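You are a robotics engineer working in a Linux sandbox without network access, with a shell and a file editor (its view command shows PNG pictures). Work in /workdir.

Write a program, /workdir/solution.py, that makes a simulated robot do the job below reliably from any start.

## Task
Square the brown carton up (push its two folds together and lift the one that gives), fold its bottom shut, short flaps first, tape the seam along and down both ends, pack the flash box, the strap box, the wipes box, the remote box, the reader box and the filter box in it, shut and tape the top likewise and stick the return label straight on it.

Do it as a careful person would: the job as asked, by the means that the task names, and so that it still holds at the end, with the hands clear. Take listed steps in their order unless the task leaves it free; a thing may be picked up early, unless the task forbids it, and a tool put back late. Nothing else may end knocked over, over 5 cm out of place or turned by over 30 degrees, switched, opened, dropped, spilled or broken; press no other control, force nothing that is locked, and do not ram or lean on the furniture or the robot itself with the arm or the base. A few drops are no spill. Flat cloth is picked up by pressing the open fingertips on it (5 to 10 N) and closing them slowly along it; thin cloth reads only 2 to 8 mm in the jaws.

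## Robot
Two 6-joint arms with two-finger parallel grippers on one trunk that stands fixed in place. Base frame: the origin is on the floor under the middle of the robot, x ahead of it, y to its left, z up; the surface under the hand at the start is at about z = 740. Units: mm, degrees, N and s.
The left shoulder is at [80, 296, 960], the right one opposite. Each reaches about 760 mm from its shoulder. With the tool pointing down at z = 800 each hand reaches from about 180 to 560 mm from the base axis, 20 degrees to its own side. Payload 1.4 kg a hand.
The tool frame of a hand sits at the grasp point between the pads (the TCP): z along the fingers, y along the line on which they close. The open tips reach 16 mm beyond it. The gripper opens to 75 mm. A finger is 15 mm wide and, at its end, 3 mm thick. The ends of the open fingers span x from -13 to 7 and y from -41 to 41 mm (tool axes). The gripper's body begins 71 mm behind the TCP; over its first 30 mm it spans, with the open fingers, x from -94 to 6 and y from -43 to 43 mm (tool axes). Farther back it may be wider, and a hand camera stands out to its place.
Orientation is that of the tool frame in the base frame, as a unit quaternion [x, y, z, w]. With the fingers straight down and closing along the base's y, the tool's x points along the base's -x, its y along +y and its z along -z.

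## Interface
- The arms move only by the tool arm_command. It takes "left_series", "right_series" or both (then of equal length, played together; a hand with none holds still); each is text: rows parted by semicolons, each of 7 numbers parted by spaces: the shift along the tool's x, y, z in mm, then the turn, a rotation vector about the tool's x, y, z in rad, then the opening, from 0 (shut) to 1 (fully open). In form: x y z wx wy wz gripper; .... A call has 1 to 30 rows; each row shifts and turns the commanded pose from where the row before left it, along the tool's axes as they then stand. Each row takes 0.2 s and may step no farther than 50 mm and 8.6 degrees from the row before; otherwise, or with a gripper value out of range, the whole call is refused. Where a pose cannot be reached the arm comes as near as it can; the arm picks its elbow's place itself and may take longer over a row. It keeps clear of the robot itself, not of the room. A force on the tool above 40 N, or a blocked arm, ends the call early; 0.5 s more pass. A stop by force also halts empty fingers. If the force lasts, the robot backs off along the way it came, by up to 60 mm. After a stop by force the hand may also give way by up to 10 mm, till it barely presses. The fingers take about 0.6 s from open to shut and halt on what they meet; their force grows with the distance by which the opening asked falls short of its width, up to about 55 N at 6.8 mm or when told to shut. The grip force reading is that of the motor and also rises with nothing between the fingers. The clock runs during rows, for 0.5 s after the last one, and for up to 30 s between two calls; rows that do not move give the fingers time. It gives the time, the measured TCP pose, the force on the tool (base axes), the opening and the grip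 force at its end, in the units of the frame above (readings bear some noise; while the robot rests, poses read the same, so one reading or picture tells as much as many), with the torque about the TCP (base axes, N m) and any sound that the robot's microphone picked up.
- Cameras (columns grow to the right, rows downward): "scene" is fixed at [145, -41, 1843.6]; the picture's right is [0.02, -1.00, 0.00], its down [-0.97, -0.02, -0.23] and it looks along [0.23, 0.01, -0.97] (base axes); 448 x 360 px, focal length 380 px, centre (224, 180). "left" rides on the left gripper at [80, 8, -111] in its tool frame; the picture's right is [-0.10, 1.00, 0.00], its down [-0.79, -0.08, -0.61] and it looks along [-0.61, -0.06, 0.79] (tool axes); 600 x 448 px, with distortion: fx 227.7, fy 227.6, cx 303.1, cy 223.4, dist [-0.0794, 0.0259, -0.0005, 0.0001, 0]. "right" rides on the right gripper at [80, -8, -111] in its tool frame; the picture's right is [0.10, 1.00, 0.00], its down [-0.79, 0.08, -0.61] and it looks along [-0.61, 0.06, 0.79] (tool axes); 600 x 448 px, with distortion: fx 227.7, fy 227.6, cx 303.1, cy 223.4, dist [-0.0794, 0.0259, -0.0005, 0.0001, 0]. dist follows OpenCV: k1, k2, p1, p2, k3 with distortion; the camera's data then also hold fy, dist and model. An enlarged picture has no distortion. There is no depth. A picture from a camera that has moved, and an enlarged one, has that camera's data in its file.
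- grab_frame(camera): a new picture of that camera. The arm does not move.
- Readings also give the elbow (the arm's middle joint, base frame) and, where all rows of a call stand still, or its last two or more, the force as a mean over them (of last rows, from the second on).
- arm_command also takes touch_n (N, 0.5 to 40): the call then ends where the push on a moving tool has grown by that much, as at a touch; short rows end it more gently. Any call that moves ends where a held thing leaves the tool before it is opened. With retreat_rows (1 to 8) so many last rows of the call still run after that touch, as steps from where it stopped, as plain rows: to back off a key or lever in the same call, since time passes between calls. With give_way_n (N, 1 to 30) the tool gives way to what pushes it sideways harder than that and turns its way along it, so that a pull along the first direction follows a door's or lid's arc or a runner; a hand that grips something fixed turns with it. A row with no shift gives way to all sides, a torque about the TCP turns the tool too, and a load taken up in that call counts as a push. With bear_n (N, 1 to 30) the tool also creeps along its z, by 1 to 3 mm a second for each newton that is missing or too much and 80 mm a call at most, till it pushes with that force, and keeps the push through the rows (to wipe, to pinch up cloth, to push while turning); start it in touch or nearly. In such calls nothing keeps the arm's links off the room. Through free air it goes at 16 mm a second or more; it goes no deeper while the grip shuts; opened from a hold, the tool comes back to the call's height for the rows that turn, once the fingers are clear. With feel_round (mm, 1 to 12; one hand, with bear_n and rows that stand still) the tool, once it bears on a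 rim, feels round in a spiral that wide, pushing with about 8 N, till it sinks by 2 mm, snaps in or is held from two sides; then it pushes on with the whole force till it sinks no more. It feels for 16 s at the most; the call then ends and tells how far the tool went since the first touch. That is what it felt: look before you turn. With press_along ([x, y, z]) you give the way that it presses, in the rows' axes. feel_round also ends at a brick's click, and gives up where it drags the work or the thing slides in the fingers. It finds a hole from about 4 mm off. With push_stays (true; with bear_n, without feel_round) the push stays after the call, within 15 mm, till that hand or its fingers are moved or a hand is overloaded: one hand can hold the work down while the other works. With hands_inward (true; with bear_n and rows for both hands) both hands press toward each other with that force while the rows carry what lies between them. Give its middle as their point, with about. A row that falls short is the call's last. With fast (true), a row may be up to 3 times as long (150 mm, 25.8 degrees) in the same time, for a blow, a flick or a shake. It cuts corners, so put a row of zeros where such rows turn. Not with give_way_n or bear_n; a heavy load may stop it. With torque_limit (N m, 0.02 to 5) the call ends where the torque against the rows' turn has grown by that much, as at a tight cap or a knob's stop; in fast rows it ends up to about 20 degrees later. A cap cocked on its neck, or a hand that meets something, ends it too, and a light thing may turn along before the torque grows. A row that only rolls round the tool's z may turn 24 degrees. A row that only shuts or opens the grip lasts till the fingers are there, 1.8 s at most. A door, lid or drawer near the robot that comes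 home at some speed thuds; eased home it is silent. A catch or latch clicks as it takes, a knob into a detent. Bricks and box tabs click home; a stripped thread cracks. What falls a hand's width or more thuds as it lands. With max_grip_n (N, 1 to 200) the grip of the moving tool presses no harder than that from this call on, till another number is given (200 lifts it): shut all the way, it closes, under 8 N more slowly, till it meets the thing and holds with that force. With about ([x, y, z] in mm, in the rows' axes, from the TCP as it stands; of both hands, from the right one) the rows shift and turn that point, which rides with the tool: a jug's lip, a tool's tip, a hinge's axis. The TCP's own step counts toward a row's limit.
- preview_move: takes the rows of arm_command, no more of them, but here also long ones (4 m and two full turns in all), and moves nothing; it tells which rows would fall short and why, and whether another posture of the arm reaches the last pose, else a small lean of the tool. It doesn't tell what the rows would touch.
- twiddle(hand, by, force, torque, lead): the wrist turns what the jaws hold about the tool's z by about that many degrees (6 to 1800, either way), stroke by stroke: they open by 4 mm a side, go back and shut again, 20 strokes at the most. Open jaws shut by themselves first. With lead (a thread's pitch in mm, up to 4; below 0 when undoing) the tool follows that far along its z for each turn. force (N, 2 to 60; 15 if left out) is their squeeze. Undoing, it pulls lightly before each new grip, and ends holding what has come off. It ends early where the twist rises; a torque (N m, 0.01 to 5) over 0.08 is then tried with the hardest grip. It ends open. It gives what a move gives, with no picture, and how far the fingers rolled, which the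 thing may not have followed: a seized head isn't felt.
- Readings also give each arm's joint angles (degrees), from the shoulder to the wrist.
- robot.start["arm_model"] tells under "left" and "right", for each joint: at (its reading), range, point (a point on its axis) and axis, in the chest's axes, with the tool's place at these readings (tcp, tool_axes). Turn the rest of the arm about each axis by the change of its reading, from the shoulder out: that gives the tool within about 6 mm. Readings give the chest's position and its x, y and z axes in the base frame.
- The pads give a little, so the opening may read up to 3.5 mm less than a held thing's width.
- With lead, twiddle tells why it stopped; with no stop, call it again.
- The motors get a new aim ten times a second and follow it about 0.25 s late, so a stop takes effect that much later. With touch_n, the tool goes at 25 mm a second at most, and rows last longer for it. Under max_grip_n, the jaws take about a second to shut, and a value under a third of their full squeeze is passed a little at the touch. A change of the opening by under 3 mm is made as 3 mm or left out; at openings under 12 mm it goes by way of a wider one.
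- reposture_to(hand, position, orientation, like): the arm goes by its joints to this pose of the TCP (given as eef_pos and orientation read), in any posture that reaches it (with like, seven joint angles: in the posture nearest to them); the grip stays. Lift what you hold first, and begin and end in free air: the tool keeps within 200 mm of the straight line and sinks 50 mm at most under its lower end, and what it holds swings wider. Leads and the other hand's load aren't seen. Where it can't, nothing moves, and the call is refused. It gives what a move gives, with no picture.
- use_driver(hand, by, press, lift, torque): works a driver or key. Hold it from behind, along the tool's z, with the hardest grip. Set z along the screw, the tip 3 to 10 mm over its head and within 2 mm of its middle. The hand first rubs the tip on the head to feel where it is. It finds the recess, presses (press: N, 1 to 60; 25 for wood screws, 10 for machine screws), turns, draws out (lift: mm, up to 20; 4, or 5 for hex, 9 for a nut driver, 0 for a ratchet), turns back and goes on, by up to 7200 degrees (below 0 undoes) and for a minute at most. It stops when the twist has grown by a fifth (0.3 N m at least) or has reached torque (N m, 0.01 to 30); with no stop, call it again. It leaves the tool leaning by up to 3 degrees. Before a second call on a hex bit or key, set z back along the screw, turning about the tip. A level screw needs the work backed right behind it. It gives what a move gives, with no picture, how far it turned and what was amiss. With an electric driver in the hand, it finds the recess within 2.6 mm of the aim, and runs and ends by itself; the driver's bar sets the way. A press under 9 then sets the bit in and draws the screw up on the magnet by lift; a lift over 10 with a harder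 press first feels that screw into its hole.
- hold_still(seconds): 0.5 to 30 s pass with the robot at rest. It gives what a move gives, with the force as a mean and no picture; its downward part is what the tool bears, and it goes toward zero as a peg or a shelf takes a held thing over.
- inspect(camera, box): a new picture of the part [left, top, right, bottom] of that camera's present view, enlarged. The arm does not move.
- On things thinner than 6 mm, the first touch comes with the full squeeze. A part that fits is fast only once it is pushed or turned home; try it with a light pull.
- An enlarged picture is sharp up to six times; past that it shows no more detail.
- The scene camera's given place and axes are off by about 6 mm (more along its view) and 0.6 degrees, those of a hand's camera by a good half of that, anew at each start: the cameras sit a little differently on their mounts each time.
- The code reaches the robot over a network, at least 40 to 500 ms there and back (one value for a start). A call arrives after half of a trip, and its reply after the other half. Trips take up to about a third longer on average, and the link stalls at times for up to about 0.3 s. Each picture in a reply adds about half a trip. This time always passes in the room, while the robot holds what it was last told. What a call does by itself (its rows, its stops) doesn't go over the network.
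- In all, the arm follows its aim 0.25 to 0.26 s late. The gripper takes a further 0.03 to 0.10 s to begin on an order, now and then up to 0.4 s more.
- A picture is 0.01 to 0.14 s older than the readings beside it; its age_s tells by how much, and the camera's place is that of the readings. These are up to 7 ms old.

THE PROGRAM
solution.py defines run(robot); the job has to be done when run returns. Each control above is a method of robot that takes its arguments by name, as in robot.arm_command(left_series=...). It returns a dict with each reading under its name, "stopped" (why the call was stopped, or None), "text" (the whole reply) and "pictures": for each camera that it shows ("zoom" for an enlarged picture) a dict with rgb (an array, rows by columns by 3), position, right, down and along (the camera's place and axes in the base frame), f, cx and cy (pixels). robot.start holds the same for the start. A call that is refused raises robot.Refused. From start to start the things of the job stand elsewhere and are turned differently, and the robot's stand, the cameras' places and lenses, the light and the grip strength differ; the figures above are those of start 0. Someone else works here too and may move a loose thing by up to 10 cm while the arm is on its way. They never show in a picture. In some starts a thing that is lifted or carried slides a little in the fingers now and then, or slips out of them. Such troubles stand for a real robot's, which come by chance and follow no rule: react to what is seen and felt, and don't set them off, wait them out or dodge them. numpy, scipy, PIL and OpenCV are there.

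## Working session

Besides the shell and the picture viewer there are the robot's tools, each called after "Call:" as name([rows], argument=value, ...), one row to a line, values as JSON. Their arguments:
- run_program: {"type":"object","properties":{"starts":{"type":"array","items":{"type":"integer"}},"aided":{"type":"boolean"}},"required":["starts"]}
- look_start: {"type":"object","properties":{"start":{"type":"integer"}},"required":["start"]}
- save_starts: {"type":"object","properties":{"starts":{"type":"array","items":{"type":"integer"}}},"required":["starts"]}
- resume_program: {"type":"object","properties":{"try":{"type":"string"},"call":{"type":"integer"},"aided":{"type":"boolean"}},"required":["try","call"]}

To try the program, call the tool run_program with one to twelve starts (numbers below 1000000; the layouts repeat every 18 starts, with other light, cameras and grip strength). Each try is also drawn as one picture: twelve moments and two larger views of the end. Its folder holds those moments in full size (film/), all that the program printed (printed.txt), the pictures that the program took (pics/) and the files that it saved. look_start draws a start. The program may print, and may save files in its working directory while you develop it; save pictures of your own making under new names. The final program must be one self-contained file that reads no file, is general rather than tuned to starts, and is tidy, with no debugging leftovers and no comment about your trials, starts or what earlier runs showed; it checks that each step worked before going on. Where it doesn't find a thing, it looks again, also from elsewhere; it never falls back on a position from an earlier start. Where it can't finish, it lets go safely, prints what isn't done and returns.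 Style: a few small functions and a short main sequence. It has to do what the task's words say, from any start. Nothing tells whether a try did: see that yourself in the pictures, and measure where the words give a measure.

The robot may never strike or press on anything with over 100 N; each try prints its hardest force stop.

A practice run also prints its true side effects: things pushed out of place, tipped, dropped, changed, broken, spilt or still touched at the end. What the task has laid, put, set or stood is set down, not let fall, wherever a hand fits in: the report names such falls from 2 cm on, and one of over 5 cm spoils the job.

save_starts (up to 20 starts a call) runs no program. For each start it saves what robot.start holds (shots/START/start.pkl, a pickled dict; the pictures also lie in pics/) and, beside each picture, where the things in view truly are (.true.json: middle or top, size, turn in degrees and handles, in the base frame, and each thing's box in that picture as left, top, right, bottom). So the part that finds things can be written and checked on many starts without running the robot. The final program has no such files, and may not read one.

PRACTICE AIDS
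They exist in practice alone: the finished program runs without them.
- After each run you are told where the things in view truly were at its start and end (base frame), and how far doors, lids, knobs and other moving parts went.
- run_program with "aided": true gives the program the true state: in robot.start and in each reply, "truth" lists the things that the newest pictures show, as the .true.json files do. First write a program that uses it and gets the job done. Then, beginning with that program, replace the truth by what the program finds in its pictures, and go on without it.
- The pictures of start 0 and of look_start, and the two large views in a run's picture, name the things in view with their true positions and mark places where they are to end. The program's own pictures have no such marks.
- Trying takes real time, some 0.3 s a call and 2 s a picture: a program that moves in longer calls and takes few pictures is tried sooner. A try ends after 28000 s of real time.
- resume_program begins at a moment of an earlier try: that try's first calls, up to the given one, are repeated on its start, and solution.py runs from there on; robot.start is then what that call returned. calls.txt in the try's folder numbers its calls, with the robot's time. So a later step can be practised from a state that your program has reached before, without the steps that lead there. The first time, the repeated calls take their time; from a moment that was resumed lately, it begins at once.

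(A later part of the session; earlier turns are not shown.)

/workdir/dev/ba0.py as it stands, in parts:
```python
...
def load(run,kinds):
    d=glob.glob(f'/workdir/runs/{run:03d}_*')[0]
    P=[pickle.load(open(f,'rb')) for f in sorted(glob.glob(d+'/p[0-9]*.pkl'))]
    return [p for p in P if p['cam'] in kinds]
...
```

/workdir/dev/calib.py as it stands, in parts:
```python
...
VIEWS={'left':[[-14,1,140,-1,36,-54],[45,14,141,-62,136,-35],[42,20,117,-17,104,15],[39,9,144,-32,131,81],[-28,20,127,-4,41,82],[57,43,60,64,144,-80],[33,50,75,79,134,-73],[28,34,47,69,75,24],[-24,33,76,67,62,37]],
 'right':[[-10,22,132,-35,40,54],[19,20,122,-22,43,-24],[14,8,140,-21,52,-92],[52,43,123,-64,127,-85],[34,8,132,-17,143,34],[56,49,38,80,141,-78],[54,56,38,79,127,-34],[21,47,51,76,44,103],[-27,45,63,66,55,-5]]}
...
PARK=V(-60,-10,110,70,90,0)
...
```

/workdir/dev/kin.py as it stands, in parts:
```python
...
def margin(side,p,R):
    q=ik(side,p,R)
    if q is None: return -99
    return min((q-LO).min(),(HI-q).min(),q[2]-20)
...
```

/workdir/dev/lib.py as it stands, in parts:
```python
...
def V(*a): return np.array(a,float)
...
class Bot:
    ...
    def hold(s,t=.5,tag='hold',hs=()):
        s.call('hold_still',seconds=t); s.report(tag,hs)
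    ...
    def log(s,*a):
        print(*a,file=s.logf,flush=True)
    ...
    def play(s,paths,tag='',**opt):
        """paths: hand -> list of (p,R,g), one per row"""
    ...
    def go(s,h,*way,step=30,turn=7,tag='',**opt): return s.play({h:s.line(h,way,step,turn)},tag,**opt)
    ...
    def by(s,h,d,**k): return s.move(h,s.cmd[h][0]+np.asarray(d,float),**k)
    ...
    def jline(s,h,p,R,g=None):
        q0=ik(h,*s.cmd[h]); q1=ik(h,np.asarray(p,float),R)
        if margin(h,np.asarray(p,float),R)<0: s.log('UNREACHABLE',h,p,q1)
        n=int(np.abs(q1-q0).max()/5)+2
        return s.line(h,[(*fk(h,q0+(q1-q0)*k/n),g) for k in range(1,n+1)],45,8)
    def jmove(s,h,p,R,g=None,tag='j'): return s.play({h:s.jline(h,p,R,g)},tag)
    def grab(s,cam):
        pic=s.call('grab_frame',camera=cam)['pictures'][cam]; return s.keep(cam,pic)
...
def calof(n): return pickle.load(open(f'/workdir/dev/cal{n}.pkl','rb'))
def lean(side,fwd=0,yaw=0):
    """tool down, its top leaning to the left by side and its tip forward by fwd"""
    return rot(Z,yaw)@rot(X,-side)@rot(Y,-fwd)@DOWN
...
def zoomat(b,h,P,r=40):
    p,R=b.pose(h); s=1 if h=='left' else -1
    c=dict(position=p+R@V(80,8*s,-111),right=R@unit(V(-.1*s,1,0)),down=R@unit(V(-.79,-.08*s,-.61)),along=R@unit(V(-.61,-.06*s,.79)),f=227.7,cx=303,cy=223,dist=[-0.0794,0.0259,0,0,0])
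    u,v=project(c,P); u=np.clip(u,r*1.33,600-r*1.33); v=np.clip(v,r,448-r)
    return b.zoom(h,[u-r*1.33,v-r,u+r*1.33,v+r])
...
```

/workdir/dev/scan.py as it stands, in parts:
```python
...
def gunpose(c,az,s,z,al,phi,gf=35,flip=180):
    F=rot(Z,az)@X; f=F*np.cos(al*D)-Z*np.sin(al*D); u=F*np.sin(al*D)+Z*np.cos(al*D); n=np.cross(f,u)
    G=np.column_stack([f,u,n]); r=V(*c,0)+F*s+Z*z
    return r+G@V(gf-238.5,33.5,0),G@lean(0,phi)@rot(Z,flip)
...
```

```bash
cd /workdir; cat dev/kin.py dev/lib.py
```

```text
import numpy as np
from scipy.spatial.transform import Rotation as Rot
D=np.pi/180
def unit(v):
    v=np.asarray(v,float); return v/np.linalg.norm(v)
def rot(axis,deg):
    return Rot.from_rotvec(unit(axis)*deg*D).as_matrix()
X,Y,Z=np.eye(3)
DOWN=np.diag([-1.,1,-1])
LO=np.array([-148,-88,2,-88,2,-118.]);HI=np.array([173,118,175,88,178,118.])
def base(side): return np.array([60.,300. if side=='left' else -300.,960.])
def fk(side,q,links=False):
    s=1 if side=='left' else -1
    az=-s*q[0]*D
    r=np.array([np.cos(az),np.sin(az),0]); t=np.array([-np.sin(az),np.cos(az),0])
    d=lambda a: r*np.sin(a*D)+Z*np.cos(a*D)
    sh=base(side)+20*r
    el=sh+264*d(q[1])
    a=q[1]+q[2]
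    wr=el+245*d(a)+60*d(a-90)
    a+=q[3]
    w=wr+73.9*d(a)
    n=d(a-90)
    R=np.column_stack([-n,t,d(a)])
    R=rot(n*s,q[4]-90)@R
    R=R@rot(Z,-s*q[5])
    p=w+R@np.array([43.9,0,166.4])
    if links: return [sh,el,wr,w,w+R[:,2]*95,p]
    return p,R
def ik(side,p,R):
    """joint angles (deg), unclipped; None when out of reach"""
    s=1 if side=='left' else -1
    w=p-R@np.array([43.9,0,166.4])-base(side)
    az=np.arctan2(w[1],w[0])
    r=np.array([np.cos(az),np.sin(az),0]); t=np.array([-np.sin(az),np.cos(az),0])
    z=R[:,2]
    a=np.arctan2(z@r,z[2])/D
    if a<-60: a+=360
    d=lambda a: r*np.sin(a*D)+Z*np.cos(a*D)
    q5=90+s*np.arcsin(np.clip(z@t,-1,1))/D
    n=d(a-90)
    R0=rot(n*s,q5-90)@np.column_stack([-n,t,d(a)])
    M=R0.T@R
    q6=-s*np.arctan2(M[1,0],M[0,0])/D
    v=w-73.9*d(a)-20*r
    u,h=v@r,v[2]; L=np.hypot(u,h); F=np.hypot(245,60)
    c=(L*L-264**2-F*F)/(2*264*F)
    if abs(c)>1: return None
    e=np.arccos(c)
    q2=(np.arctan2(u,h)-np.arctan2(F*np.sin(e),264+F*np.cos(e)))/D
    q3=e/D+np.arctan2(60,245)/D
    return np.array([-s*az/D,q2,q3,a-q2-q3,q5,q6])
def margin(side,p,R):
    q=ik(side,p,R)
    if q is None: return -99
    return min((q-LO).min(),(HI-q).min(),q[2]-20)
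def six(q7): return np.array([q7[i] for i in (0,1,3,4,5,6)])
import numpy as np, pickle, os, sys, re, glob, copy
from kin import *
np.set_printoptions(precision=1,suppress=True,linewidth=200)
def V(*a): return np.array(a,float)
def frame(z,y=None,x=None):
    z=unit(z)
    if y is not None:
        x=unit(np.cross(y,z))
    else:
        x=unit(np.asarray(x,float)-z*(z@np.asarray(x,float)))
    return np.column_stack([x,np.cross(z,x),z])
def rv(R): return Rot.from_matrix(R).as_rotvec()
class Bot:
    def __init__(s,robot,cal=None):
        s.cal=cal or dict(scene=np.zeros(6),left=np.zeros(12),right=np.zeros(12)); s.raw={}
        s.r=robot; s.last=dict(robot.start); s.cmd={}; s.grip={}; s.pics=[]; s.logf=open('log.txt','w'); s.truth={}
        s.n=0; s.load={'left':[],'right':[]}; s.push={'left':None,'right':None}; s.mem={}; s.stf=open('state.pk','wb')
        if s.last.get('t',0)>0 and s.restore(): return
        if 'left_eef_pos' not in s.last: s.call('hold_still',seconds=0.5)
        for h in('left','right'):
            s.sync(h); w=s.last[h+'_gripper_width']
            s.grip[h]=0. if s.last[h+'_grip_force']>8 else w/75.
    KEEP='cal raw cmd grip load push mem n truth'.split()
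    def snap(s):
        pickle.dump(((s.last['t'],s.last['left_eef_pos'],s.last['right_eef_pos']),{k:getattr(s,k) for k in s.KEEP}),s.stf); s.stf.flush()
    def restore(s):
        key=(s.last['t'],s.last['left_eef_pos'],s.last['right_eef_pos'])
        for f in sorted(glob.glob('/workdir/runs/*/state.pk'),reverse=True):
            got=None
            with open(f,'rb') as fh:
                try:
                    while 1:
                        k,st=pickle.load(fh)
                        if abs(k[0]-key[0])<.25 and np.abs(np.r_[k[1],k[2]]-np.r_[key[1],key[2]]).max()<1.5 and (not os.path.exists('/workdir/dev/from') or open('/workdir/dev/from').read().strip() in f): got=st
                except EOFError: pass
            if got: s.__dict__.update(got); s.log('resumed from',f,s.n); return True
        raise SystemExit('NO STATE FOUND')
    def hold(s,t=.5,tag='hold',hs=()):
        s.call('hold_still',seconds=t); s.report(tag,hs)
    def anchor(s,h):
        p,R=s.toraw(h,*s.cmd[h]); q=list(s.last[h+'_joint angles'])
        s.call('reposture_to',hand=h,position=[float(v) for v in p],orientation=[float(v) for v in Rot.from_matrix(R).as_quat()],like=q); s.raw[h]=(p,R); s.report('anchor',[h])
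    def log(s,*a):
        print(*a,file=s.logf,flush=True)
    def call(s,name,**k):
        r=getattr(s.r,name)(**k); s.n+=1
        if 't' in r: s.last=r
        if 'truth' in r:
            for t in r['truth']: s.truth[t['name']]=t
        return r
    def read(s,h): return np.array(s.last[h+'_eef_pos']),Rot.from_quat(s.last[h+'_orientation']).as_matrix()
    def pose(s,h):
        p,R=s.read(h); p0,R0=fk(h,s.q(h)); p1,R1=truefk(s.cal,h,s.q(h))
        return p+p1-p0,R1@R0.T@R
    def sync(s,h): s.cmd[h]=s.pose(h); s.raw[h]=s.read(h)
    def toraw(s,h,p,R,push=None):
        q=ik(h,p-s.cal.get('shift',0),R)
        if q is None:
            raise RuntimeError(f'OUT OF REACH {h} {p}')
        tq=sum((torques(h,q,at,-Z*w) for w,at in s.load[h]),np.zeros(6))
        if push is not None: tq-=torques(h,q,push[1],push[0])
        q=q-s.cal[h][6:]-sag(h,q)-tq/KP/D
        if (q<LO+1).any() or (q>HI-1).any(): s.log('CLIPPED',h,q)
        return fk(h,np.clip(q,LO+1,HI-1))
    def q(s,h): return six(s.last[h+'_joint angles'])
    def F(s,h): return np.array(s.last[h+'_wrist_force'])
    def width(s,h): return s.last[h+'_gripper_width']
    def report(s,tag,hs):
        s.snap()
        for h in hs:
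            p,R=s.pose(h)
            extra={k:v for k,v in s.last.items() if not k.startswith(('left','right','chest')) and k not in('t','text','stopped','pictures','truth') and not k.startswith('stop')}
            s.log(f"#{s.n} t={s.last['t']} {tag} {h[0]} tip{p+R@TIP} e{p-s.cmd[h][0]} r{rv(R@s.cmd[h][1].T)/D} F{s.F(h)} w{s.width(h)} q{np.round(s.q(h)).astype(int)}",(s.last['stopped'] or '').replace('stopped in ','').split('; the commanded pose now lies on the row')[0].replace('the force on the tool changed by as much as was asked','TOUCH').split(' (the readings are')[0],extra or '')
    def play(s,paths,tag='',**opt):
        """paths: hand -> list of (p,R,g), one per row"""
        n=max(len(v) for v in paths.values())
        for i in range(0,n,30):
            k={}; seen={h:[(s.raw[h],s.cmd[h])] for h in paths}
            for h,path in paths.items():
                p0,R0=s.raw[h]; rows=[]
                for j in range(i,min(n,i+30)):
                    pt,Rt,g,*pu=path[min(j,len(path)-1)]; s.push[h]=pu[0] if pu else None; p,R=s.toraw(h,pt,Rt,s.push[h]); seen[h].append(((p,R),(pt,Rt)))
                    rows.append(' '.join('%.3f'%v for v in R0.T@(p-p0))+' '+' '.join('%.5f'%v for v in rv(R0.T@R))+' %.3f'%g)
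                    p0,R0=p,R
                s.cmd[h]=(pt,Rt); s.raw[h]=(p0,R0); s.grip[h]=g; k[h+'_series']=';'.join(rows)
            r=s.call('arm_command',**k,**opt)
            if r['stopped']:
                m=re.search(r'in row (\d+)',r['stopped'])
                for h in paths:
                    if m and "row's line" in r['stopped']:
                        n1=int(m[1]); (a,ta),(c,tc)=seen[h][n1-1:n1+1]; d=c[0]-a[0]; u=(s.read(h)[0]-a[0])@d/max(d@d,1e-6)
                        s.raw[h]=(a[0]+u*d,c[1]); s.cmd[h]=(ta[0]+u*(tc[0]-ta[0]),tc[1])
                    else: s.sync(h)
            short=[h for h in paths if any(k.startswith(h+' hand out of reach') for k in r)]
            for h in short:
                s.log('SHORT',h,[v for k,v in r.items() if k.startswith(h+' hand out of reach')])
                if not r['stopped']: s.anchor(h)
            s.report(tag,paths)
            if r['stopped']: return r['stopped']
    def line(s,h,way,step=30,turn=7):
        p0,R0=s.cmd[h]; g0=s.grip[h]; out=[]; u0=s.push[h]
        for w in way:
            p,R,g,u=(list(w)+[None]*3)[:4]
            p=p0 if p is None else np.asarray(p,float); R=R0 if R is None else R; g=g0 if g is None else g
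            r=rv(R0.T@R); F0=u0[0] if u0 else V(0,0,0); F1=u[0] if u else V(0,0,0); at=(u or u0 or (0,TIP))[1]
            n=int(max(1,np.ceil(np.linalg.norm(p-p0)/step),np.ceil(np.linalg.norm(r)/D/turn+np.linalg.norm(F1-F0)/3)))
            out+=[(p0+(p-p0)*k/n,R0@Rot.from_rotvec(r*k/n).as_matrix(),g,(F0+(F1-F0)*k/n,at)) for k in range(1,n+1)]
            p0,R0,g0,u0=p,R,g,u
        return out
    def go(s,h,*way,step=30,turn=7,tag='',**opt): return s.play({h:s.line(h,way,step,turn)},tag,**opt)
    def move(s,h,p=None,R=None,g=None,step=30,turn=7,tag='',**opt):
        return s.play({h:s.line(h,[(p,R,g)],step,turn)},tag,**opt)
    def by(s,h,d,**k): return s.move(h,s.cmd[h][0]+np.asarray(d,float),**k)
    def both(s,l,r,step=30,turn=7,tag='',**opt):
        """l and r: equally many way points, reached together"""
        out={'left':[],'right':[]}; keep=copy.deepcopy((s.cmd,s.grip,s.push))
        for pair in zip(l,r):
            segs={h:s.line(h,[w],step,turn) for h,w in zip(out,pair)}; n=max(len(v) for v in segs.values())
            for h,w in zip(out,pair):
                f=len(segs[h])/n*1.0001
                seg=segs[h] if len(segs[h])==n else s.even(h,segs[h][-1],n)
                out[h]+=seg; s.cmd[h]=seg[-1][:2]; s.grip[h]=seg[-1][2]; s.push[h]=seg[-1][3]
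        s.cmd,s.grip,s.push=keep
        return s.play(out,tag,**opt)
    def even(s,h,w,n):
        p0,R0=s.cmd[h]; p,R,g,(F1,at)=w; r=rv(R0.T@R); F0=s.push[h][0] if s.push[h] else V(0,0,0)
        return [(p0+(p-p0)*k/n,R0@Rot.from_rotvec(r*k/n).as_matrix(),g,(F0+(F1-F0)*k/n,at)) for k in range(1,n+1)]
    def jline(s,h,p,R,g=None):
        q0=ik(h,*s.cmd[h]); q1=ik(h,np.asarray(p,float),R)
        if margin(h,np.asarray(p,float),R)<0: s.log('UNREACHABLE',h,p,q1)
        n=int(np.abs(q1-q0).max()/5)+2
        return s.line(h,[(*fk(h,q0+(q1-q0)*k/n),g) for k in range(1,n+1)],45,8)
    def jmove(s,h,p,R,g=None,tag='j'): return s.play({h:s.jline(h,p,R,g)},tag)
    def grab(s,cam):
        pic=s.call('grab_frame',camera=cam)['pictures'][cam]; return s.keep(cam,pic)
    def zoom(s,cam,box):
        pic=s.call('inspect',camera=cam,box=[int(v) for v in box])['pictures']['zoom']; return s.keep(cam+'z',pic)
    def keep(s,cam,pic):
        h=None if cam.startswith('scene') else cam.rstrip('z')
        pic=dict(pic,cam=cam,hand=h,q=h and s.q(h),n=s.n,state={k:v for k,v in s.last.items() if k not in('pictures','text','truth')},truth=dict(s.truth),poses={a:s.pose(a) for a in s.cmd})
        out=dict(fixed(s.cal,pic),raw={k:pic[k] for k in('position','right','down','along')})
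        pickle.dump(out,open(f'p{s.n:03d}_{cam}.pkl','wb')); return out
    def view(s,p,r=200):
        c=s.r.start['pictures']['scene'] if 'scene' in s.r.start.get('pictures',{}) else getattr(s,'scene',None)
        if c is None: c=s.scene=s.grab('scene')
        u,v=project(c,p); d=r*c['f']/np.linalg.norm(p-c['position'])
        return s.zoom('scene',[max(0,u-d*1.24),max(0,v-d),min(448,u+d*1.24),min(360,v+d)])
def project(c,P):
    d=np.asarray(P,float)-c['position']; z=d@c['along']; x=d@c['right']/z; y=d@c['down']/z
    if 'dist' in c:
        k1,k2,p1,p2,k3=c['dist']; r=x*x+y*y; f=1+k1*r+k2*r*r+k3*r**3
        x,y=x*f+2*p1*x*y+p2*(r+2*x*x),y*f+p1*(r+2*y*y)+2*p2*x*y
    return np.stack([c['cx']+c['f']*x,c['cy']+c.get('fy',c['f'])*y],-1)
def ray(c,uv):
    uv=np.asarray(uv,float); x=(uv[...,0]-c['cx'])/c['f']; y=(uv[...,1]-c['cy'])/c.get('fy',c['f'])
    if 'dist' in c:
        k1,k2,p1,p2,k3=c['dist']; x0,y0=x,y
        for _ in range(12):
            r=x*x+y*y; f=1+k1*r+k2*r*r+k3*r**3
            x,y=(x0-2*p1*x*y-p2*(r+2*x*x))/f,(y0-p1*(r+2*y*y)-2*p2*x*y)/f
    return x[...,None]*c['right']+y[...,None]*c['down']+c['along']
def onz(c,uv,z):
    d=ray(c,uv); return c['position']+d*((z-c['position'][2])/d[...,2])[...,None]
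def sag(h,q):
    """how far (deg) the joints give under the arm's own weight"""
    sh,el,wr,w,m,_=fk(h,q,True); s=1 if h=='left' else -1
    t=np.cross(Z,unit((sh-base(h)))); n=np.cross(t,unit(w-wr))*-1
    loads=[(1.4,(sh+el)/2),(1.,(el+wr)/2),(.45,(wr+w)/2),(.4,.6*w+.4*m),(.7,m)]
    tq=lambda at,axis,k: sum(np.cross(p-at,-Z*kg*9.81e-3)@axis for kg,p in loads[k:])
    return V(0,.035*tq(sh,t,0),0,.3*tq(wr,t,2),.3*tq(w,n*s,3),0)
def truefk(cal,h,q):
    p,R=fk(h,q+cal[h][6:]+sag(h,q)); return p+cal.get('shift',0),R
def camfix(cal,c):
    """true place of a picture's camera and the turn that corrects its axes"""
    h=c['hand']
    if not h: return c['position']+cal['scene'][:3]+cal.get('shift',0),Rot.from_rotvec(cal['scene'][3:]*D).as_matrix()
    p0,R0=fk(h,c['q']); p1,R1=truefk(cal,h,c['q'])
    return p1+R1@(R0.T@(c['position']-p0)+cal[h][:3]),R1@Rot.from_rotvec(cal[h][3:6]*D).as_matrix()@R0.T
def fixed(cal,c):
    p,R=camfix(cal,c); return dict(c,position=p,right=R@c['right'],down=R@c['down'],along=R@c['along'])

def cal3():
    c=pickle.load(open('/workdir/dev/cal3.pkl','rb')); c['shift']=V(-1,0,6); return c

KP=V(80,80,80,10,10,10)
def torques(h,q,at,F):
    """joint torques (N m) of the force F (base axes) on the tool's point at"""
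    p,R=fk(h,q); out=[]
    for e in np.eye(6):
        p1,R1=fk(h,q+e*.01); out.append((p1-p+(R1-R)@at)@F/(.01*D)/1000)
    return np.array(out)
TIP=V(-2,0,17)
def tip(p,R,g=None,F=None,at=TIP):
    """way point that puts the tool's point at on p, pushing with F"""
    return (np.asarray(p,float)-R@at,R,g)+(((np.asarray(F,float),at),) if F is not None else ())
def carton(b,cam='scene'):
    b.truth={k:v for k,v in b.truth.items() if 'carton' not in k}; b.grab(cam); T=b.truth
    c=T.get('brown carton',{})
    b.log('   CARTON',c.get('centre'),c.get('yaw'),c.get('tilt'),' '.join(''.join(w[0] for w in k.split()[2:])+'=%.0f'%v['now'] for k,v in sorted(T.items()) if 'now' in v))
def calof(n): return pickle.load(open(f'/workdir/dev/cal{n}.pkl','rb'))
def lean(side,fwd=0,yaw=0):
    """tool down, its top leaning to the left by side and its tip forward by fwd"""
    return rot(Z,yaw)@rot(X,-side)@rot(Y,-fwd)@DOWN
def tipat(b,h,at=TIP):
    p,R=b.pose(h); return p+R@at
def tipzoom(b,h,r=50):
    return b.zoom(h,[303-r*1.33,205-r,303+r*1.33,205+r])
def zoomat(b,h,P,r=40):
    p,R=b.pose(h); s=1 if h=='left' else -1
    c=dict(position=p+R@V(80,8*s,-111),right=R@unit(V(-.1*s,1,0)),down=R@unit(V(-.79,-.08*s,-.61)),along=R@unit(V(-.61,-.06*s,.79)),f=227.7,cx=303,cy=223,dist=[-0.0794,0.0259,0,0,0])
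    u,v=project(c,P); u=np.clip(u,r*1.33,600-r*1.33); v=np.clip(v,r,448-r)
    return b.zoom(h,[u-r*1.33,v-r,u+r*1.33,v+r])
def wall(b):
    T=b.truth
    for n,f in(('left',lambda a:a),('right',lambda a:a),('back',lambda a:180-a)):
        if f'brown carton {n} wall' in T: return f(T[f'brown carton {n} wall']['now'])
    return 0

def preview(b,h,poses):
    p0,R0=b.raw[h]; rows=[]
    for p,R in poses:
        rows.append(' '.join('%.3f'%v for v in R0.T@(p-p0))+' '+' '.join('%.5f'%v for v in rv(R0.T@R))+' %.3f'%b.grip[h]); p0,R0=p,R
    return b.call('preview_move',**{h+'_series':';'.join(rows)})
```

```bash
cd /workdir; cat dev/exp.py; cat dev/calib.py; cat tools/l tools/fe; cat tools/pm.py
```

```text
from calib import *
def tool(tilt,bend,yaw=0): return rot(Z,yaw)@lean(0,90-tilt-bend)@rot(Z,-90)
def parts(b): b.log('   ',{''.join(w[0] for w in k.split()[2:]):V(*v['centre']) for k,v in b.truth.items() if k.endswith('wall')})
def run(robot):
    b=Bot(robot)
    b.go('right',(V(340,-130,960),tool(30,20)),(V(380,-130,995),tool(60,15)),step=20); carton(b); parts(b)
    b.go('right',(V(410,-130,988),tool(85,0)),step=20); carton(b); parts(b)
    b.go('right',(V(415,-130,972),tool(90,0)),step=5); carton(b); parts(b)
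import cv2, scipy.sparse as sp
from lib import *
def rectify(c,o,ex,ey,w,h):
    G=o+np.arange(w)[None,:,None]*ex+np.arange(h)[:,None,None]*ey
    uv=project(c,G).astype('float32'); z=(G-c['position'])@c['along']
    H,W=c['rgb'].shape[:2]
    ok=(z>30)&(uv[...,0]>3)&(uv[...,0]<W-4)&(uv[...,1]>3)&(uv[...,1]<H-4)
    uv[~ok]=-9
    return cv2.remap(c['rgb'],uv[...,0],uv[...,1],cv2.INTER_LINEAR),ok,uv
def features(c,hand):
    sift=cv2.SIFT_create(nfeatures=1200,contrastThreshold=0.02); out=[]
    for pl in [(V(900,720,760),V(0,-1,0),V(-1,0,0),1400,700),(V(850,550,1100),V(0,-1,0),unit(V(-.45,0,-.89)),900,450)]:
        im,ok,uv=rectify(c,*pl)
        if hand: ok&=uv[...,1]<.66*c['rgb'].shape[0]+2.2*np.maximum(abs(uv[...,0]-300)-135,0)
        if ok.sum()<5000: out.append(None); continue
        g=cv2.cvtColor(im,cv2.COLOR_RGB2GRAY); g=np.clip(g*(128/np.median(g[ok])),0,255).astype('uint8')
        k,d=sift.detectAndCompute(g,cv2.erode(ok.astype('uint8'),np.ones((9,9))))
        if len(k)<10: out.append(None); continue
        xy=np.array([a.pt for a in k]); r=pl[0]+xy[:,:1]*pl[1]+xy[:,1:]*pl[2]-c['position']
        out.append((r/np.linalg.norm(r,axis=1)[:,None],d,xy))
    return out
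def matches(P):
    F=[features(c,c['hand']) for c in P]; bf=cv2.BFMatcher(); I=[];J=[];A=[];B=[]
    for i in range(len(P)):
        for j in range(i):
            if not(P[i]['hand'] or P[j]['hand']): continue
            for a,b in zip(F[i],F[j]):
                if a is None or b is None: continue
                m=np.array([(x.queryIdx,x.trainIdx) for x,y in bf.knnMatch(a[1],b[1],k=2) if x.distance<.72*y.distance])
                if len(m)<9: continue
                H,inl=cv2.findHomography(a[2][m[:,0]],b[2][m[:,1]],cv2.RANSAC,5)
                if H is None or inl.sum()<9: continue
                m=m[inl.ravel()>0]; m=m[::len(m)//30+1]
                if np.median(np.linalg.norm(a[2][m[:,0]]-b[2][m[:,1]],axis=1))>300: continue
                I+=[i]*len(m);J+=[j]*len(m);A.append(a[0][m[:,0]]);B.append(b[0][m[:,1]])
    return np.array(I),np.array(J),np.vstack(A),np.vstack(B)
def solve(P,M):
    I,J,A,B=M; N=len(P); dot=lambda a,b:np.sum(a*b,1)
    def poses(th):
        cal=dict(scene=th[:6],left=th[6:18],right=th[18:30])
        T=[camfix(cal,c) for c in P]
        return np.array([t[0] for t in T]),np.array([t[1] for t in T])
    sig=np.r_[[5,5,8,.6,.6,.6],([3,3,3,.35,.35,.35]+[.7,.7,1,2.5,2.5,2.5])*2]
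    S=np.r_[sig,np.concatenate([[.6]*3+[.08]*3 if c['hand'] else [.01]*3+[.001]*3 for c in P])]**-2
    x=np.zeros(len(S))
    for fs in(60,40,20,12,8,5,3,2,1,1,1):
        c0,R0=poses(x[:30]); e=x[30:].reshape(N,6); c=c0+e[:,:3]; R=Rot.from_rotvec(e[:,3:]*D).as_matrix()@R0
        a=np.einsum('nij,nj->ni',R[I],A);b=np.einsum('nij,nj->ni',R[J],B); n=np.cross(a,b); d=c[J]-c[I]
        ga=np.cross(a,np.cross(b,d)); gb=np.cross(b,np.cross(d,a))
        s=np.sqrt(dot(ga,ga)+dot(gb,gb))[:,None]/1000; r=dot(d,n)/s[:,0]
        gd=n/s-r[:,None]*d/dot(d,d)[:,None]
        cols=np.hstack([I[:,None]*6+np.arange(6),J[:,None]*6+np.arange(6)])
        Jm=sp.csr_matrix((np.hstack([-gd,ga/s*D,gd,gb/s*D]).ravel(),(np.repeat(np.arange(len(I)),12),cols.ravel())),shape=(len(I),6*N))
        w=1/(1+(r/fs)**2)/fs**2/2; G=[]
        for step in np.eye(30)*1e-3:
            c1,R1=poses(x[:30]+step); G.append(np.hstack([c1-c0,Rot.from_matrix(R1@R0.transpose(0,2,1)).as_rotvec()/D]).ravel()*1e3)
        G=np.hstack([np.array(G).T,np.eye(6*N)]); H=G.T@(Jm.T@sp.diags(w)@Jm).toarray()@G+np.diag(S)
        x-=np.linalg.solve(H,G.T@(Jm.T@(w*r))+x*S)
    return dict(scene=x[:6],left=x[6:18],right=x[18:30]),np.median(abs(r)),np.linalg.inv(H)[:30,:30]
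VIEWS={'left':[[-14,1,140,-1,36,-54],[45,14,141,-62,136,-35],[42,20,117,-17,104,15],[39,9,144,-32,131,81],[-28,20,127,-4,41,82],[57,43,60,64,144,-80],[33,50,75,79,134,-73],[28,34,47,69,75,24],[-24,33,76,67,62,37]],
 'right':[[-10,22,132,-35,40,54],[19,20,122,-22,43,-24],[14,8,140,-21,52,-92],[52,43,123,-64,127,-85],[34,8,132,-17,143,34],[56,49,38,80,141,-78],[54,56,38,79,127,-34],[21,47,51,76,44,103],[-27,45,63,66,55,-5]]}
VIEWS['left']=[VIEWS['left'][i] for i in(0,4,3,2,1,5,6,7,8)]
PARK=V(-60,-10,110,70,90,0)
def calibrate(b):
    b.play({h:b.jline(h,*fk(h,PARK),0) for h in VIEWS})
    P=[b.view(V(x,y,770),190) for x in(420,720) for y in(380,20,-340)]
    for h in VIEWS:
        for q in VIEWS[h]:
            b.jmove(h,*fk(h,V(*q))); b.hold(.5); P.append(b.zoom(h,[70,0,530,343]))
        b.jmove(h,*fk(h,PARK))
    P=[dict(c,**c['raw']) for c in P]
    M=matches(P); cal,r,C=solve(P,M); pickle.dump((P,M),open('cal.pk','wb'))
    b.log('cal',cal,r,len(M[0]))
    return cal
#!/bin/bash
d=$(ls -d /workdir/runs/* | tail -1); echo $d; cat $d/log.txt | sed 's/  */ /g; s/\[ /[/g; s/ \]/]/g' | cut -c1-${W:-260} | tail -${1:-100}
#!/usr/bin/env python3
"""the two large end views of the last run -> pics/m.png"""
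import glob,sys
from PIL import Image
d=sorted(glob.glob('/workdir/runs/*'))[-1] if len(sys.argv)<2 else glob.glob(f'/workdir/runs/{sys.argv[1]}*')[0]
i=Image.open(d+'/film.png'); i.crop((0,600,1280,1000)).save('/workdir/pics/m.png')
#!/usr/bin/env python3
"""pm.py [-r run] [-c cols] [-s scale] [-k cam] [n ...]: montage of saved pictures of a run -> pics/m.png"""
import sys,glob,pickle,argparse,os
from PIL import Image, ImageDraw
a=argparse.ArgumentParser(); a.add_argument('-r');a.add_argument('-c',type=int,default=3);a.add_argument('-s',type=float,default=1);a.add_argument('-k');a.add_argument('-o',default='m');a.add_argument('-g',type=float,default=0.75);a.add_argument('n',nargs='*')
a=a.parse_args()
d=sorted(glob.glob('/workdir/runs/*'))[-1] if not a.r else glob.glob(f'/workdir/runs/{int(a.r):03d}_*')[0]
fs=sorted(glob.glob(d+'/p[0-9]*.pkl'),key=lambda f:int(os.path.basename(f)[1:].split('_')[0]))
num=lambda f:int(os.path.basename(f)[1:].split('_')[0])
if a.k: fs=[f for f in fs if any(f.endswith('_'+k+'.pkl') for k in a.k.split(','))]
if a.n:
    def ok(n):
        for s in a.n:
            if '-' in s:
                lo,hi=s.split('-')
                if int(lo)<=n<=int(hi): return True
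            elif int(s)==n: return True
    fs=[f for f in fs if ok(num(f))]
import numpy as np
ims=[Image.fromarray((255*(pickle.load(open(f,'rb'))['rgb']/255.)**a.g).astype('uint8')) for f in fs]
H=int(360*a.s)
ims=[i.resize((int(i.width*H/i.height),H),Image.LANCZOS) for i in ims]
W=max(i.width for i in ims)
m=Image.new('RGB',(W*min(a.c,len(ims)),H*((len(ims)+a.c-1)//a.c))); dr=ImageDraw.Draw(m)
for k,i in enumerate(ims):
    xy=((k%a.c)*W,(k//a.c)*H); m.paste(i,xy); dr.text((xy[0]+2,xy[1]+2),os.path.basename(fs[k])[1:-4],fill=(0,255,255))
m.save(f'/workdir/pics/{a.o}.png'); print(d,m.size,len(ims))
```

View /workdir/start0/pics/000_scene.png

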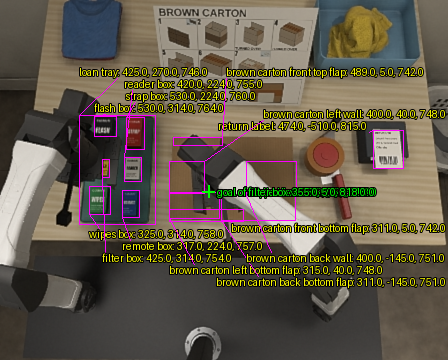

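```bash
cd /workdir; tools/fe; tools/l 20; cat shots/0/pics/*scene.true.json | head -c 6000; ls shots/0 shots/0/pics runs/025_start0
```

```text
/workdir/runs/025_start0
resumed from /workdir/runs/021_start0/state.pk 29
#30 t=52.7 r tip[387.7 -126.4 978.2] e[3.1 1.5 -0.5] r[0.3 -0.7 -0.4] F[-1.1 -0.8 -1.] w2.7 q[37 12 91 64 98 -49] 
 CARTON [352.0, 7.0, 855.0] -91.0 65 bbf=-8 btf=-0 bw=152 fbf=0 lbf=0 rbf=-0 rw=28
 {'bw': array([418., -127., 887.]), 'rw': array([382., -171., 871.])}
#32 t=54.3 r tip[418.5 -124.9 975.5] e[6.5 3. 4.3] r[0.5 -2. -0.2] F[-1.1 -1. 0.5] w2.7 q[32 25 72 76 92 -53] 
 CARTON [368.0, 8.0, 862.0] -91.0 74 bbf=-8 btf=-0 bw=153 fbf=0 lbf=0 rbf=-0 rw=27
 {'bw': array([436., -126., 881.]), 'rw': array([399., -170., 871.])}
#34 t=56.1 r tip[425.5 -127.6 968.5] e[9.5 0.2 13.5] r[0.8 -3.5 -0.6] F[-1.7 -3. 2.7] w2.7 q[30 30 66 80 90 -55] 
 CARTON [379.0, 12.0, 865.0] -91.0 81 bbf=-4 btf=-0 bw=158 fbf=0 lbf=0 rbf=-0 rw=22
 {'bw': array([436., -128., 874.]), 'rw': array([404., -169., 869.])}
{"time_s": 0.0, "things": [{"name": "brown carton", "centre": [400.0, 5.0, 742.0], "size": [220.0, 101.0, 4.0], "yaw": -90.0, "tilt": 0, "foot_top_z": [740.0, 743.0]}, {"name": "flash box", "centre": [530.0, 314.0, 764.0], "size": [52.0, 88.0, 40.0], "yaw": -90.0, "tilt": 0, "foot_top_z": [744.0, 784.0], "box": [94, 116, 116, 136]}, {"name": "brown carton inside", "top": [355.0, 5.0, 818.0], "size": [208.0, 138.0], "yaw": -90.0}, {"name": "strap box", "centre": [530.0, 224.0, 760.0], "size": [44.0, 90.0, 32.0], "yaw": -90.0, "tilt": 0, "foot_top_z": [744.0, 776.0], "box": [126, 117, 144, 149]}, {"name": "wipes box", "centre": [325.0, 314.0, 758.0], "size": [48.0, 76.0, 28.0], "yaw": -90.0, "tilt": 0, "foot_top_z": [744.0, 772.0], "box": [89, 186, 110, 214]}, {"name": "remote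 box", "centre": [317.0, 224.0, 757.0], "size": [40.0, 74.0, 26.0], "yaw": -90.0, "tilt": 0, "foot_top_z": [744.0, 770.0], "box": [122, 190, 139, 217]}, {"name": "reader box", "centre": [420.0, 224.0, 755.0], "size": [42.0, 66.0, 22.0], "yaw": -90.0, "tilt": 0, "foot_top_z": [744.0, 766.0], "box": [124, 157, 141, 181]}, {"name": "filter box", "centre": [425.0, 314.0, 754.0], "size": [54.0, 54.0, 20.0], "yaw": -90.0, "tilt": 0, "foot_top_z": [744.0, 764.0], "box": [102, 159, 109, 177]}, {"name": "return label", "centre": [474.0, -510.0, 815.0], "size": [76.0, 114.0, 0.0], "yaw": -90.0, "tilt": 0, "foot_top_z": [814.0, 816.0], "box": [373, 130, 403, 168]}, {"name": "brown carton front bottom flap", "centre": [311.0, 5.0, 742.0], "handles": [[281.0, 41.0, 742.0]], "moves": "turns", "axis": [0.0, 1.0, 0.0], "pivot": [349.0, 5.0, 742.0], "now": 0.0, "shut_open": [90.0, 0.0], "box": [169, 209, 243, 221]}, {"name": "brown carton left bottom flap", "centre": [315.0, 40.0, 748.0], "handles": [[285.0, 16.0, 749.0]], "moves": "turns", "axis": [0.0, -1.0, 0.03], "pivot": [353.0, 40.0, 748.0], "now": 0.0, "shut_open": [90.0, 0.0], "box": [169, 192, 219, 218]}, {"name": "brown carton back bottom flap", "centre": [311.0, -145.0, 751.0], "handles": [[281.0, -180.0, 751.0]], "moves": "turns", "axis": [0.0, -1.0, 0.0], "pivot": [349.0, -145.0, 751.0], "now": 0.0, "shut_open": [90.0, 0.0], "box": [221, 195, 295, 220]}, {"name": "brown carton left wall", "centre": [400.0, 40.0, 748.0], "moves": "turns", "axis": [-1.0, 0.0, 0.0], "pivot": [400.0, -35.0, 749.0], "now": 2.0, "shut_open": [90.0, 0.0], "box": [169, 161, 204, 193]}, {"name": "brown carton back wall", "centre": [400.0, -145.0, 751.0], "moves": "turns", "axis": [-1.0, 0.0, 0.0], "pivot": [400.0, -255.0, 749.0], "now": 178.0, "shut_open":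 [90.0, 0.0], "box": [246, 161, 296, 195]}, {"name": "loan tray", "centre": [425.0, 270.0, 746.0], "size": [200.0, 330.0, 12.0], "yaw": -90.0, "tilt": 0, "foot_top_z": [740.0, 752.0], "box": [79, 115, 155, 224]}, {"name": "brown carton front top flap", "centre": [489.0, 5.0, 742.0], "handles": [[519.0, 5.0, 742.0]], "moves": "turns", "axis": [0.0, -1.0, 0.0], "pivot": [451.0, 5.0, 742.0], "now": 0.0, "shut_open": [90.0, 0.0], "box": [173, 137, 222, 145]}]}runs/025_start0:
calls.txt
film
film.png
log.txt
p031_scene.pkl
p033_scene.pkl
p035_scene.pkl
pics
printed.txt
solution.py
state.pk

shots/0:
pics
start.pkl

shots/0/pics:
000_left.json
000_left.png
000_left.true.json
000_right.json
000_right.png
000_right.true.json
000_scene.json
000_scene.png
000_scene.true.json
```

View /workdir/pics/m.png

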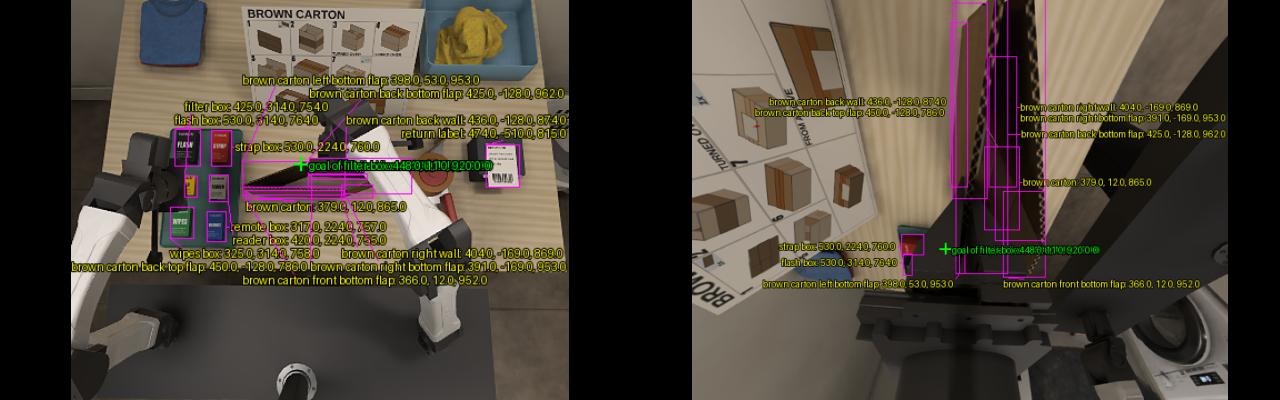

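```bash
cd /workdir; cat dev/scan.py; cat dev/look.py; for r in 005 006 007 008 009 010 011; do echo $r $(ls runs/${r}_*/ | grep pkl | tr '\n' ' '); done; cat runs/011*/calls.txt | head -40 | cut -c1-150
```

```text
from lib import *
def gunpose(c,az,s,z,al,phi,gf=35,flip=180):
    F=rot(Z,az)@X; f=F*np.cos(al*D)-Z*np.sin(al*D); u=F*np.sin(al*D)+Z*np.cos(al*D); n=np.cross(f,u)
    G=np.column_stack([f,u,n]); r=V(*c,0)+F*s+Z*z
    return r+G@V(gf-238.5,33.5,0),G@lean(0,phi)@rot(Z,flip)
PATH=[(125,-55,85),(122,0,85),(105,12,75),(0,12,55),(-105,12,35),(-122,0,30),(-122,-60,30),(-135,-70,55)]
if __name__=='__main__':
  for flip,phis,azs in((180,(0,20,40),(-110,-90,-70,-50,-30,-10)),(0,(45,55),(-10,5,20,35,50))):
   for phi in phis:
    for az in azs:
      row=''
      for x in(380,440,500):
        for y in(-200,-100,0,100,200):
          m=min(margin('right',*gunpose((x,y),az,s,top+z,al,phi,50,flip)) for top in(919,845) for s,z,al in PATH)
          row+='%4d'%m if m>-9 else '   .'
        row+=' |'
      if any(c.isdigit() for c in row): print(flip,'%3d %4d'%(phi,az),row)
from calib import *
def pic(run,n):
    return pickle.load(open(glob.glob(f'/workdir/runs/{run:03d}_*/p{n:03d}_*.pkl')[0],'rb'))
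def plan(c,o,ex,ey,xr,yr,s=3,grid=20,gam=.7):
    """picture rectified on the plane through o; x to the right, y up"""
    w,h=int((xr[1]-xr[0])*s),int((yr[1]-yr[0])*s)
    im=rectify(c,o+ex*xr[0]+ey*yr[1],ex/s,-ey/s,w,h)[0]; im=(255*(im/255.)**gam).astype('uint8')
    for x in range(int(np.ceil(xr[0]/grid))*grid,xr[1],grid):
        for y in range(int(np.ceil(yr[0]/grid))*grid,yr[1],grid):
            cv2.drawMarker(im,(int((x-xr[0])*s),int((yr[1]-y)*s)),(0,255,255),0,5)
        cv2.putText(im,str(x),(int((x-xr[0])*s)-8,10),0,.33,(0,0,255))
    for y in range(int(np.ceil(yr[0]/grid))*grid,yr[1],grid): cv2.putText(im,str(y),(0,int((yr[1]-y)*s)+3),0,.33,(0,0,255))
    return im
def save(im,n='m'): cv2.imwrite(f'/workdir/pics/{n}.png',im[...,::-1])
005
006 p002_right.pkl p003_scene.pkl p005_right.pkl p007_right.pkl p008_scenez.pkl p009_scenez.pkl p011_right.pkl p012_scenez.pkl p013_scenez.pkl p016_left.pkl p017_right.pkl p018_scene.pkl p019_scenez.pkl p021_scenez.pkl p022_left.pkl p025_scenez.pkl p026_left.pkl p027_right.pkl
007 p002_scene.pkl p003_scenez.pkl p004_scenez.pkl p005_scenez.pkl p006_scenez.pkl p007_scenez.pkl p008_scenez.pkl p011_right.pkl p012_rightz.pkl p015_right.pkl p016_rightz.pkl p019_right.pkl p020_rightz.pkl p023_right.pkl p024_rightz.pkl p027_right.pkl p028_rightz.pkl p031_right.pkl p032_rightz.pkl p035_right.pkl p036_rightz.pkl p039_right.pkl p040_rightz.pkl p044_right.pkl p045_rightz.pkl p049_right.pkl p050_rightz.pkl p053_right.pkl p054_rightz.pkl p057_right.pkl p058_rightz.pkl p061_right.pkl p062_rightz.pkl p065_right.pkl p066_rightz.pkl p069_right.pkl p070_rightz.pkl p073_right.pkl p074_rightz.pkl p078_right.pkl p079_rightz.pkl p083_right.pkl p084_rightz.pkl p087_right.pkl p088_rightz.pkl p091_right.pkl p092_rightz.pkl p095_right.pkl p096_rightz.pkl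 p100_right.pkl p101_rightz.pkl p104_right.pkl p105_rightz.pkl p108_right.pkl p109_rightz.pkl p113_right.pkl p114_rightz.pkl p118_right.pkl p119_rightz.pkl p122_right.pkl p123_rightz.pkl p126_right.pkl p127_rightz.pkl p131_right.pkl p132_rightz.pkl p135_right.pkl p136_rightz.pkl p142_left.pkl p143_leftz.pkl p147_left.pkl p148_leftz.pkl p151_left.pkl p152_leftz.pkl p155_left.pkl p156_leftz.pkl p159_left.pkl p160_leftz.pkl p163_left.pkl p164_leftz.pkl p167_left.pkl p168_leftz.pkl p171_left.pkl p172_leftz.pkl p175_left.pkl p176_leftz.pkl p179_left.pkl p180_leftz.pkl p183_left.pkl p184_leftz.pkl p187_left.pkl p188_leftz.pkl p191_left.pkl p192_leftz.pkl p195_left.pkl p196_leftz.pkl p200_left.pkl p201_leftz.pkl p204_left.pkl p205_leftz.pkl p208_left.pkl p209_leftz.pkl p212_left.pkl p213_leftz.pkl p216_left.pkl p217_leftz.pkl p220_left.pkl p221_leftz.pkl p224_left.pkl p225_leftz.pkl p228_left.pkl p229_leftz.pkl p232_left.pkl p233_leftz.pkl p236_left.pkl p237_leftz.pkl p240_left.pkl p241_leftz.pkl p245_left.pkl p246_leftz.pkl p249_left.pkl p250_leftz.pkl p253_left.pkl p254_leftz.pkl p257_left.pkl p258_leftz.pkl p261_left.pkl p262_leftz.pkl
008
009 p028_scenez.pkl p030_right.pkl p032_right.pkl p036_right.pkl p039_right.pkl p042_right.pkl p043_scene.pkl p044_scenez.pkl
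010 p007_right.pkl p011_right.pkl p014_right.pkl p015_scenez.pkl p016_scenez.pkl p019_right.pkl p020_scenez.pkl p023_right.pkl p024_scenez.pkl p027_right.pkl p028_scenez.pkl p032_right.pkl p033_scenez.pkl p036_right.pkl p037_scenez.pkl
011 p003_left.pkl p004_right.pkl p006_scene.pkl p007_right.pkl p009_scene.pkl p011_scene.pkl p013_scene.pkl p014_right.pkl p016_scene.pkl p018_scene.pkl
1 3.8 s arm_command
2 5.9 s arm_command
3 6.3 s grab_frame
4 6.9 s grab_frame
5 8.6 s arm_command
6 9.0 s grab_frame
7 9.6 s grab_frame
8 12.3 s arm_command
9 12.7 s grab_frame
10 15.4 s arm_command
11 15.8 s grab_frame
12 18.1 s arm_command
13 18.5 s grab_frame
14 19.1 s grab_frame
15 21.6 s arm_command
16 22.0 s grab_frame
17 26.1 s hold_still
18 26.5 s grab_frame
```

```bash
cd /workdir; cat > dev/exp.py <<'E'
from calib import *
def gunframe(b):
    t=b.truth['tape gun']; return t
def run(robot):
    b=Bot(robot,calof(0))
    b.play({h:b.jline(h,*fk(h,PARK),1) for h in VIEWS})
    b.grab('scene'); b.log({k:v for k,v in b.truth.items() if 'tape' in k})
    H=V(335,-388,769); G=rot(Z,10); N=H+G@V(225,-25,0)
    for p,R in [(V(500,-380,850),lean(0,10)),(V(480,-440,850),lean(-30,10,20)),(V(530,-330,850),lean(20,10,-20))]:
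        b.jmove('right',p,R); b.hold(.5); b.grab('right'); zoomat(b,'right',N,70)
    b.jmove('right',V(340,-385,860),G@lean(0,30))
    R=G@lean(0,30); P=H+G@V(45,0,-4)
    b.go('right',(P-R[:,2]*50,R),(P,R),step=15)
    b.go('right',(None,None,0),(None,None,0)); b.hold(.5,hs=['right'])
    b.load['right']=[(4.6,R.T@G@V(105-45,10,4))]
    b.by('right',(0,0,150),step=15); b.hold(.5,hs=['right']); b.grab('right'); b.grab('scene'); b.log({k:v for k,v in b.truth.items() if 'tape' in k})
E
cat > /tmp/s.py <<'E'
import sys; sys.path.insert(0,'/workdir/dev')
from scan import *
for phi in (0,30,45):
  for az in (-30,-10,10,30,50,70,90):
    print(phi,az,[[int(margin('right',*gunpose((450,y),az,0,765,al,phi,45,0))) for al in (15,30,45,60,85)] for y in (-150,0)])
E
python3 /tmp/s.py
```

```text
0 -30 [[-49, -38, -25, -31, -57], [-23, -16, -17, -31, -57]]
0 -10 [[-41, -29, -16, -31, -57], [-27, -17, -17, -31, -57]]
0 10 [[-11, -19, -28, -37, -56], [-19, -10, -17, -31, -57]]
0 30 [[-27, -34, -42, -53, -99], [-29, -36, -47, -63, -99]]
0 50 [[-51, -58, -99, -99, -99], [-53, -99, -99, -99, -99]]
0 70 [[-99, -99, -99, -99, -99], [-99, -99, -99, -99, -99]]
0 90 [[-99, -99, -99, -99, -99], [-99, -99, -99, -99, -99]]
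30 -30 [[-53, -17, -7, -13, -18], [-8, -5, -17, -27, -39]]
30 -10 [[-60, -6, 13, 12, 13], [-28, 1, -5, -11, -18]]
30 10 [[6, 13, 19, 23, 12], [-25, 14, 14, 13, 12]]
30 30 [[1, 6, 6, 0, -99], [9, 14, 19, 23, -99]]
30 50 [[-27, -24, -26, -35, -99], [-10, -2, -5, -19, -99]]
30 70 [[-99, -99, -99, -99, -99], [-99, -99, -99, -99, -99]]
30 90 [[-99, -99, -99, -99, -99], [-99, -99, -99, -99, -99]]
45 -30 [[-35, -5, -11, -13, -12], [1, -15, -25, -30, -34]]
45 -10 [[-76, -5, 11, 11, 13], [-20, 0, -6, -10, -12]]
45 10 [[-16, 10, 29, 37, 18], [-33, 11, 14, 13, 14]]
45 30 [[13, 20, 28, 22, -13], [2, 27, 33, 37, -7]]
45 50 [[-12, -4, -3, -9, -99], [9, 19, 28, 11, -99]]
45 70 [[-99, -42, -45, -99, -99], [-29, -19, -23, -99, -99]]
45 90 [[-99, -99, -99, -99, -99], [-99, -99, -99, -99, -99]]
```

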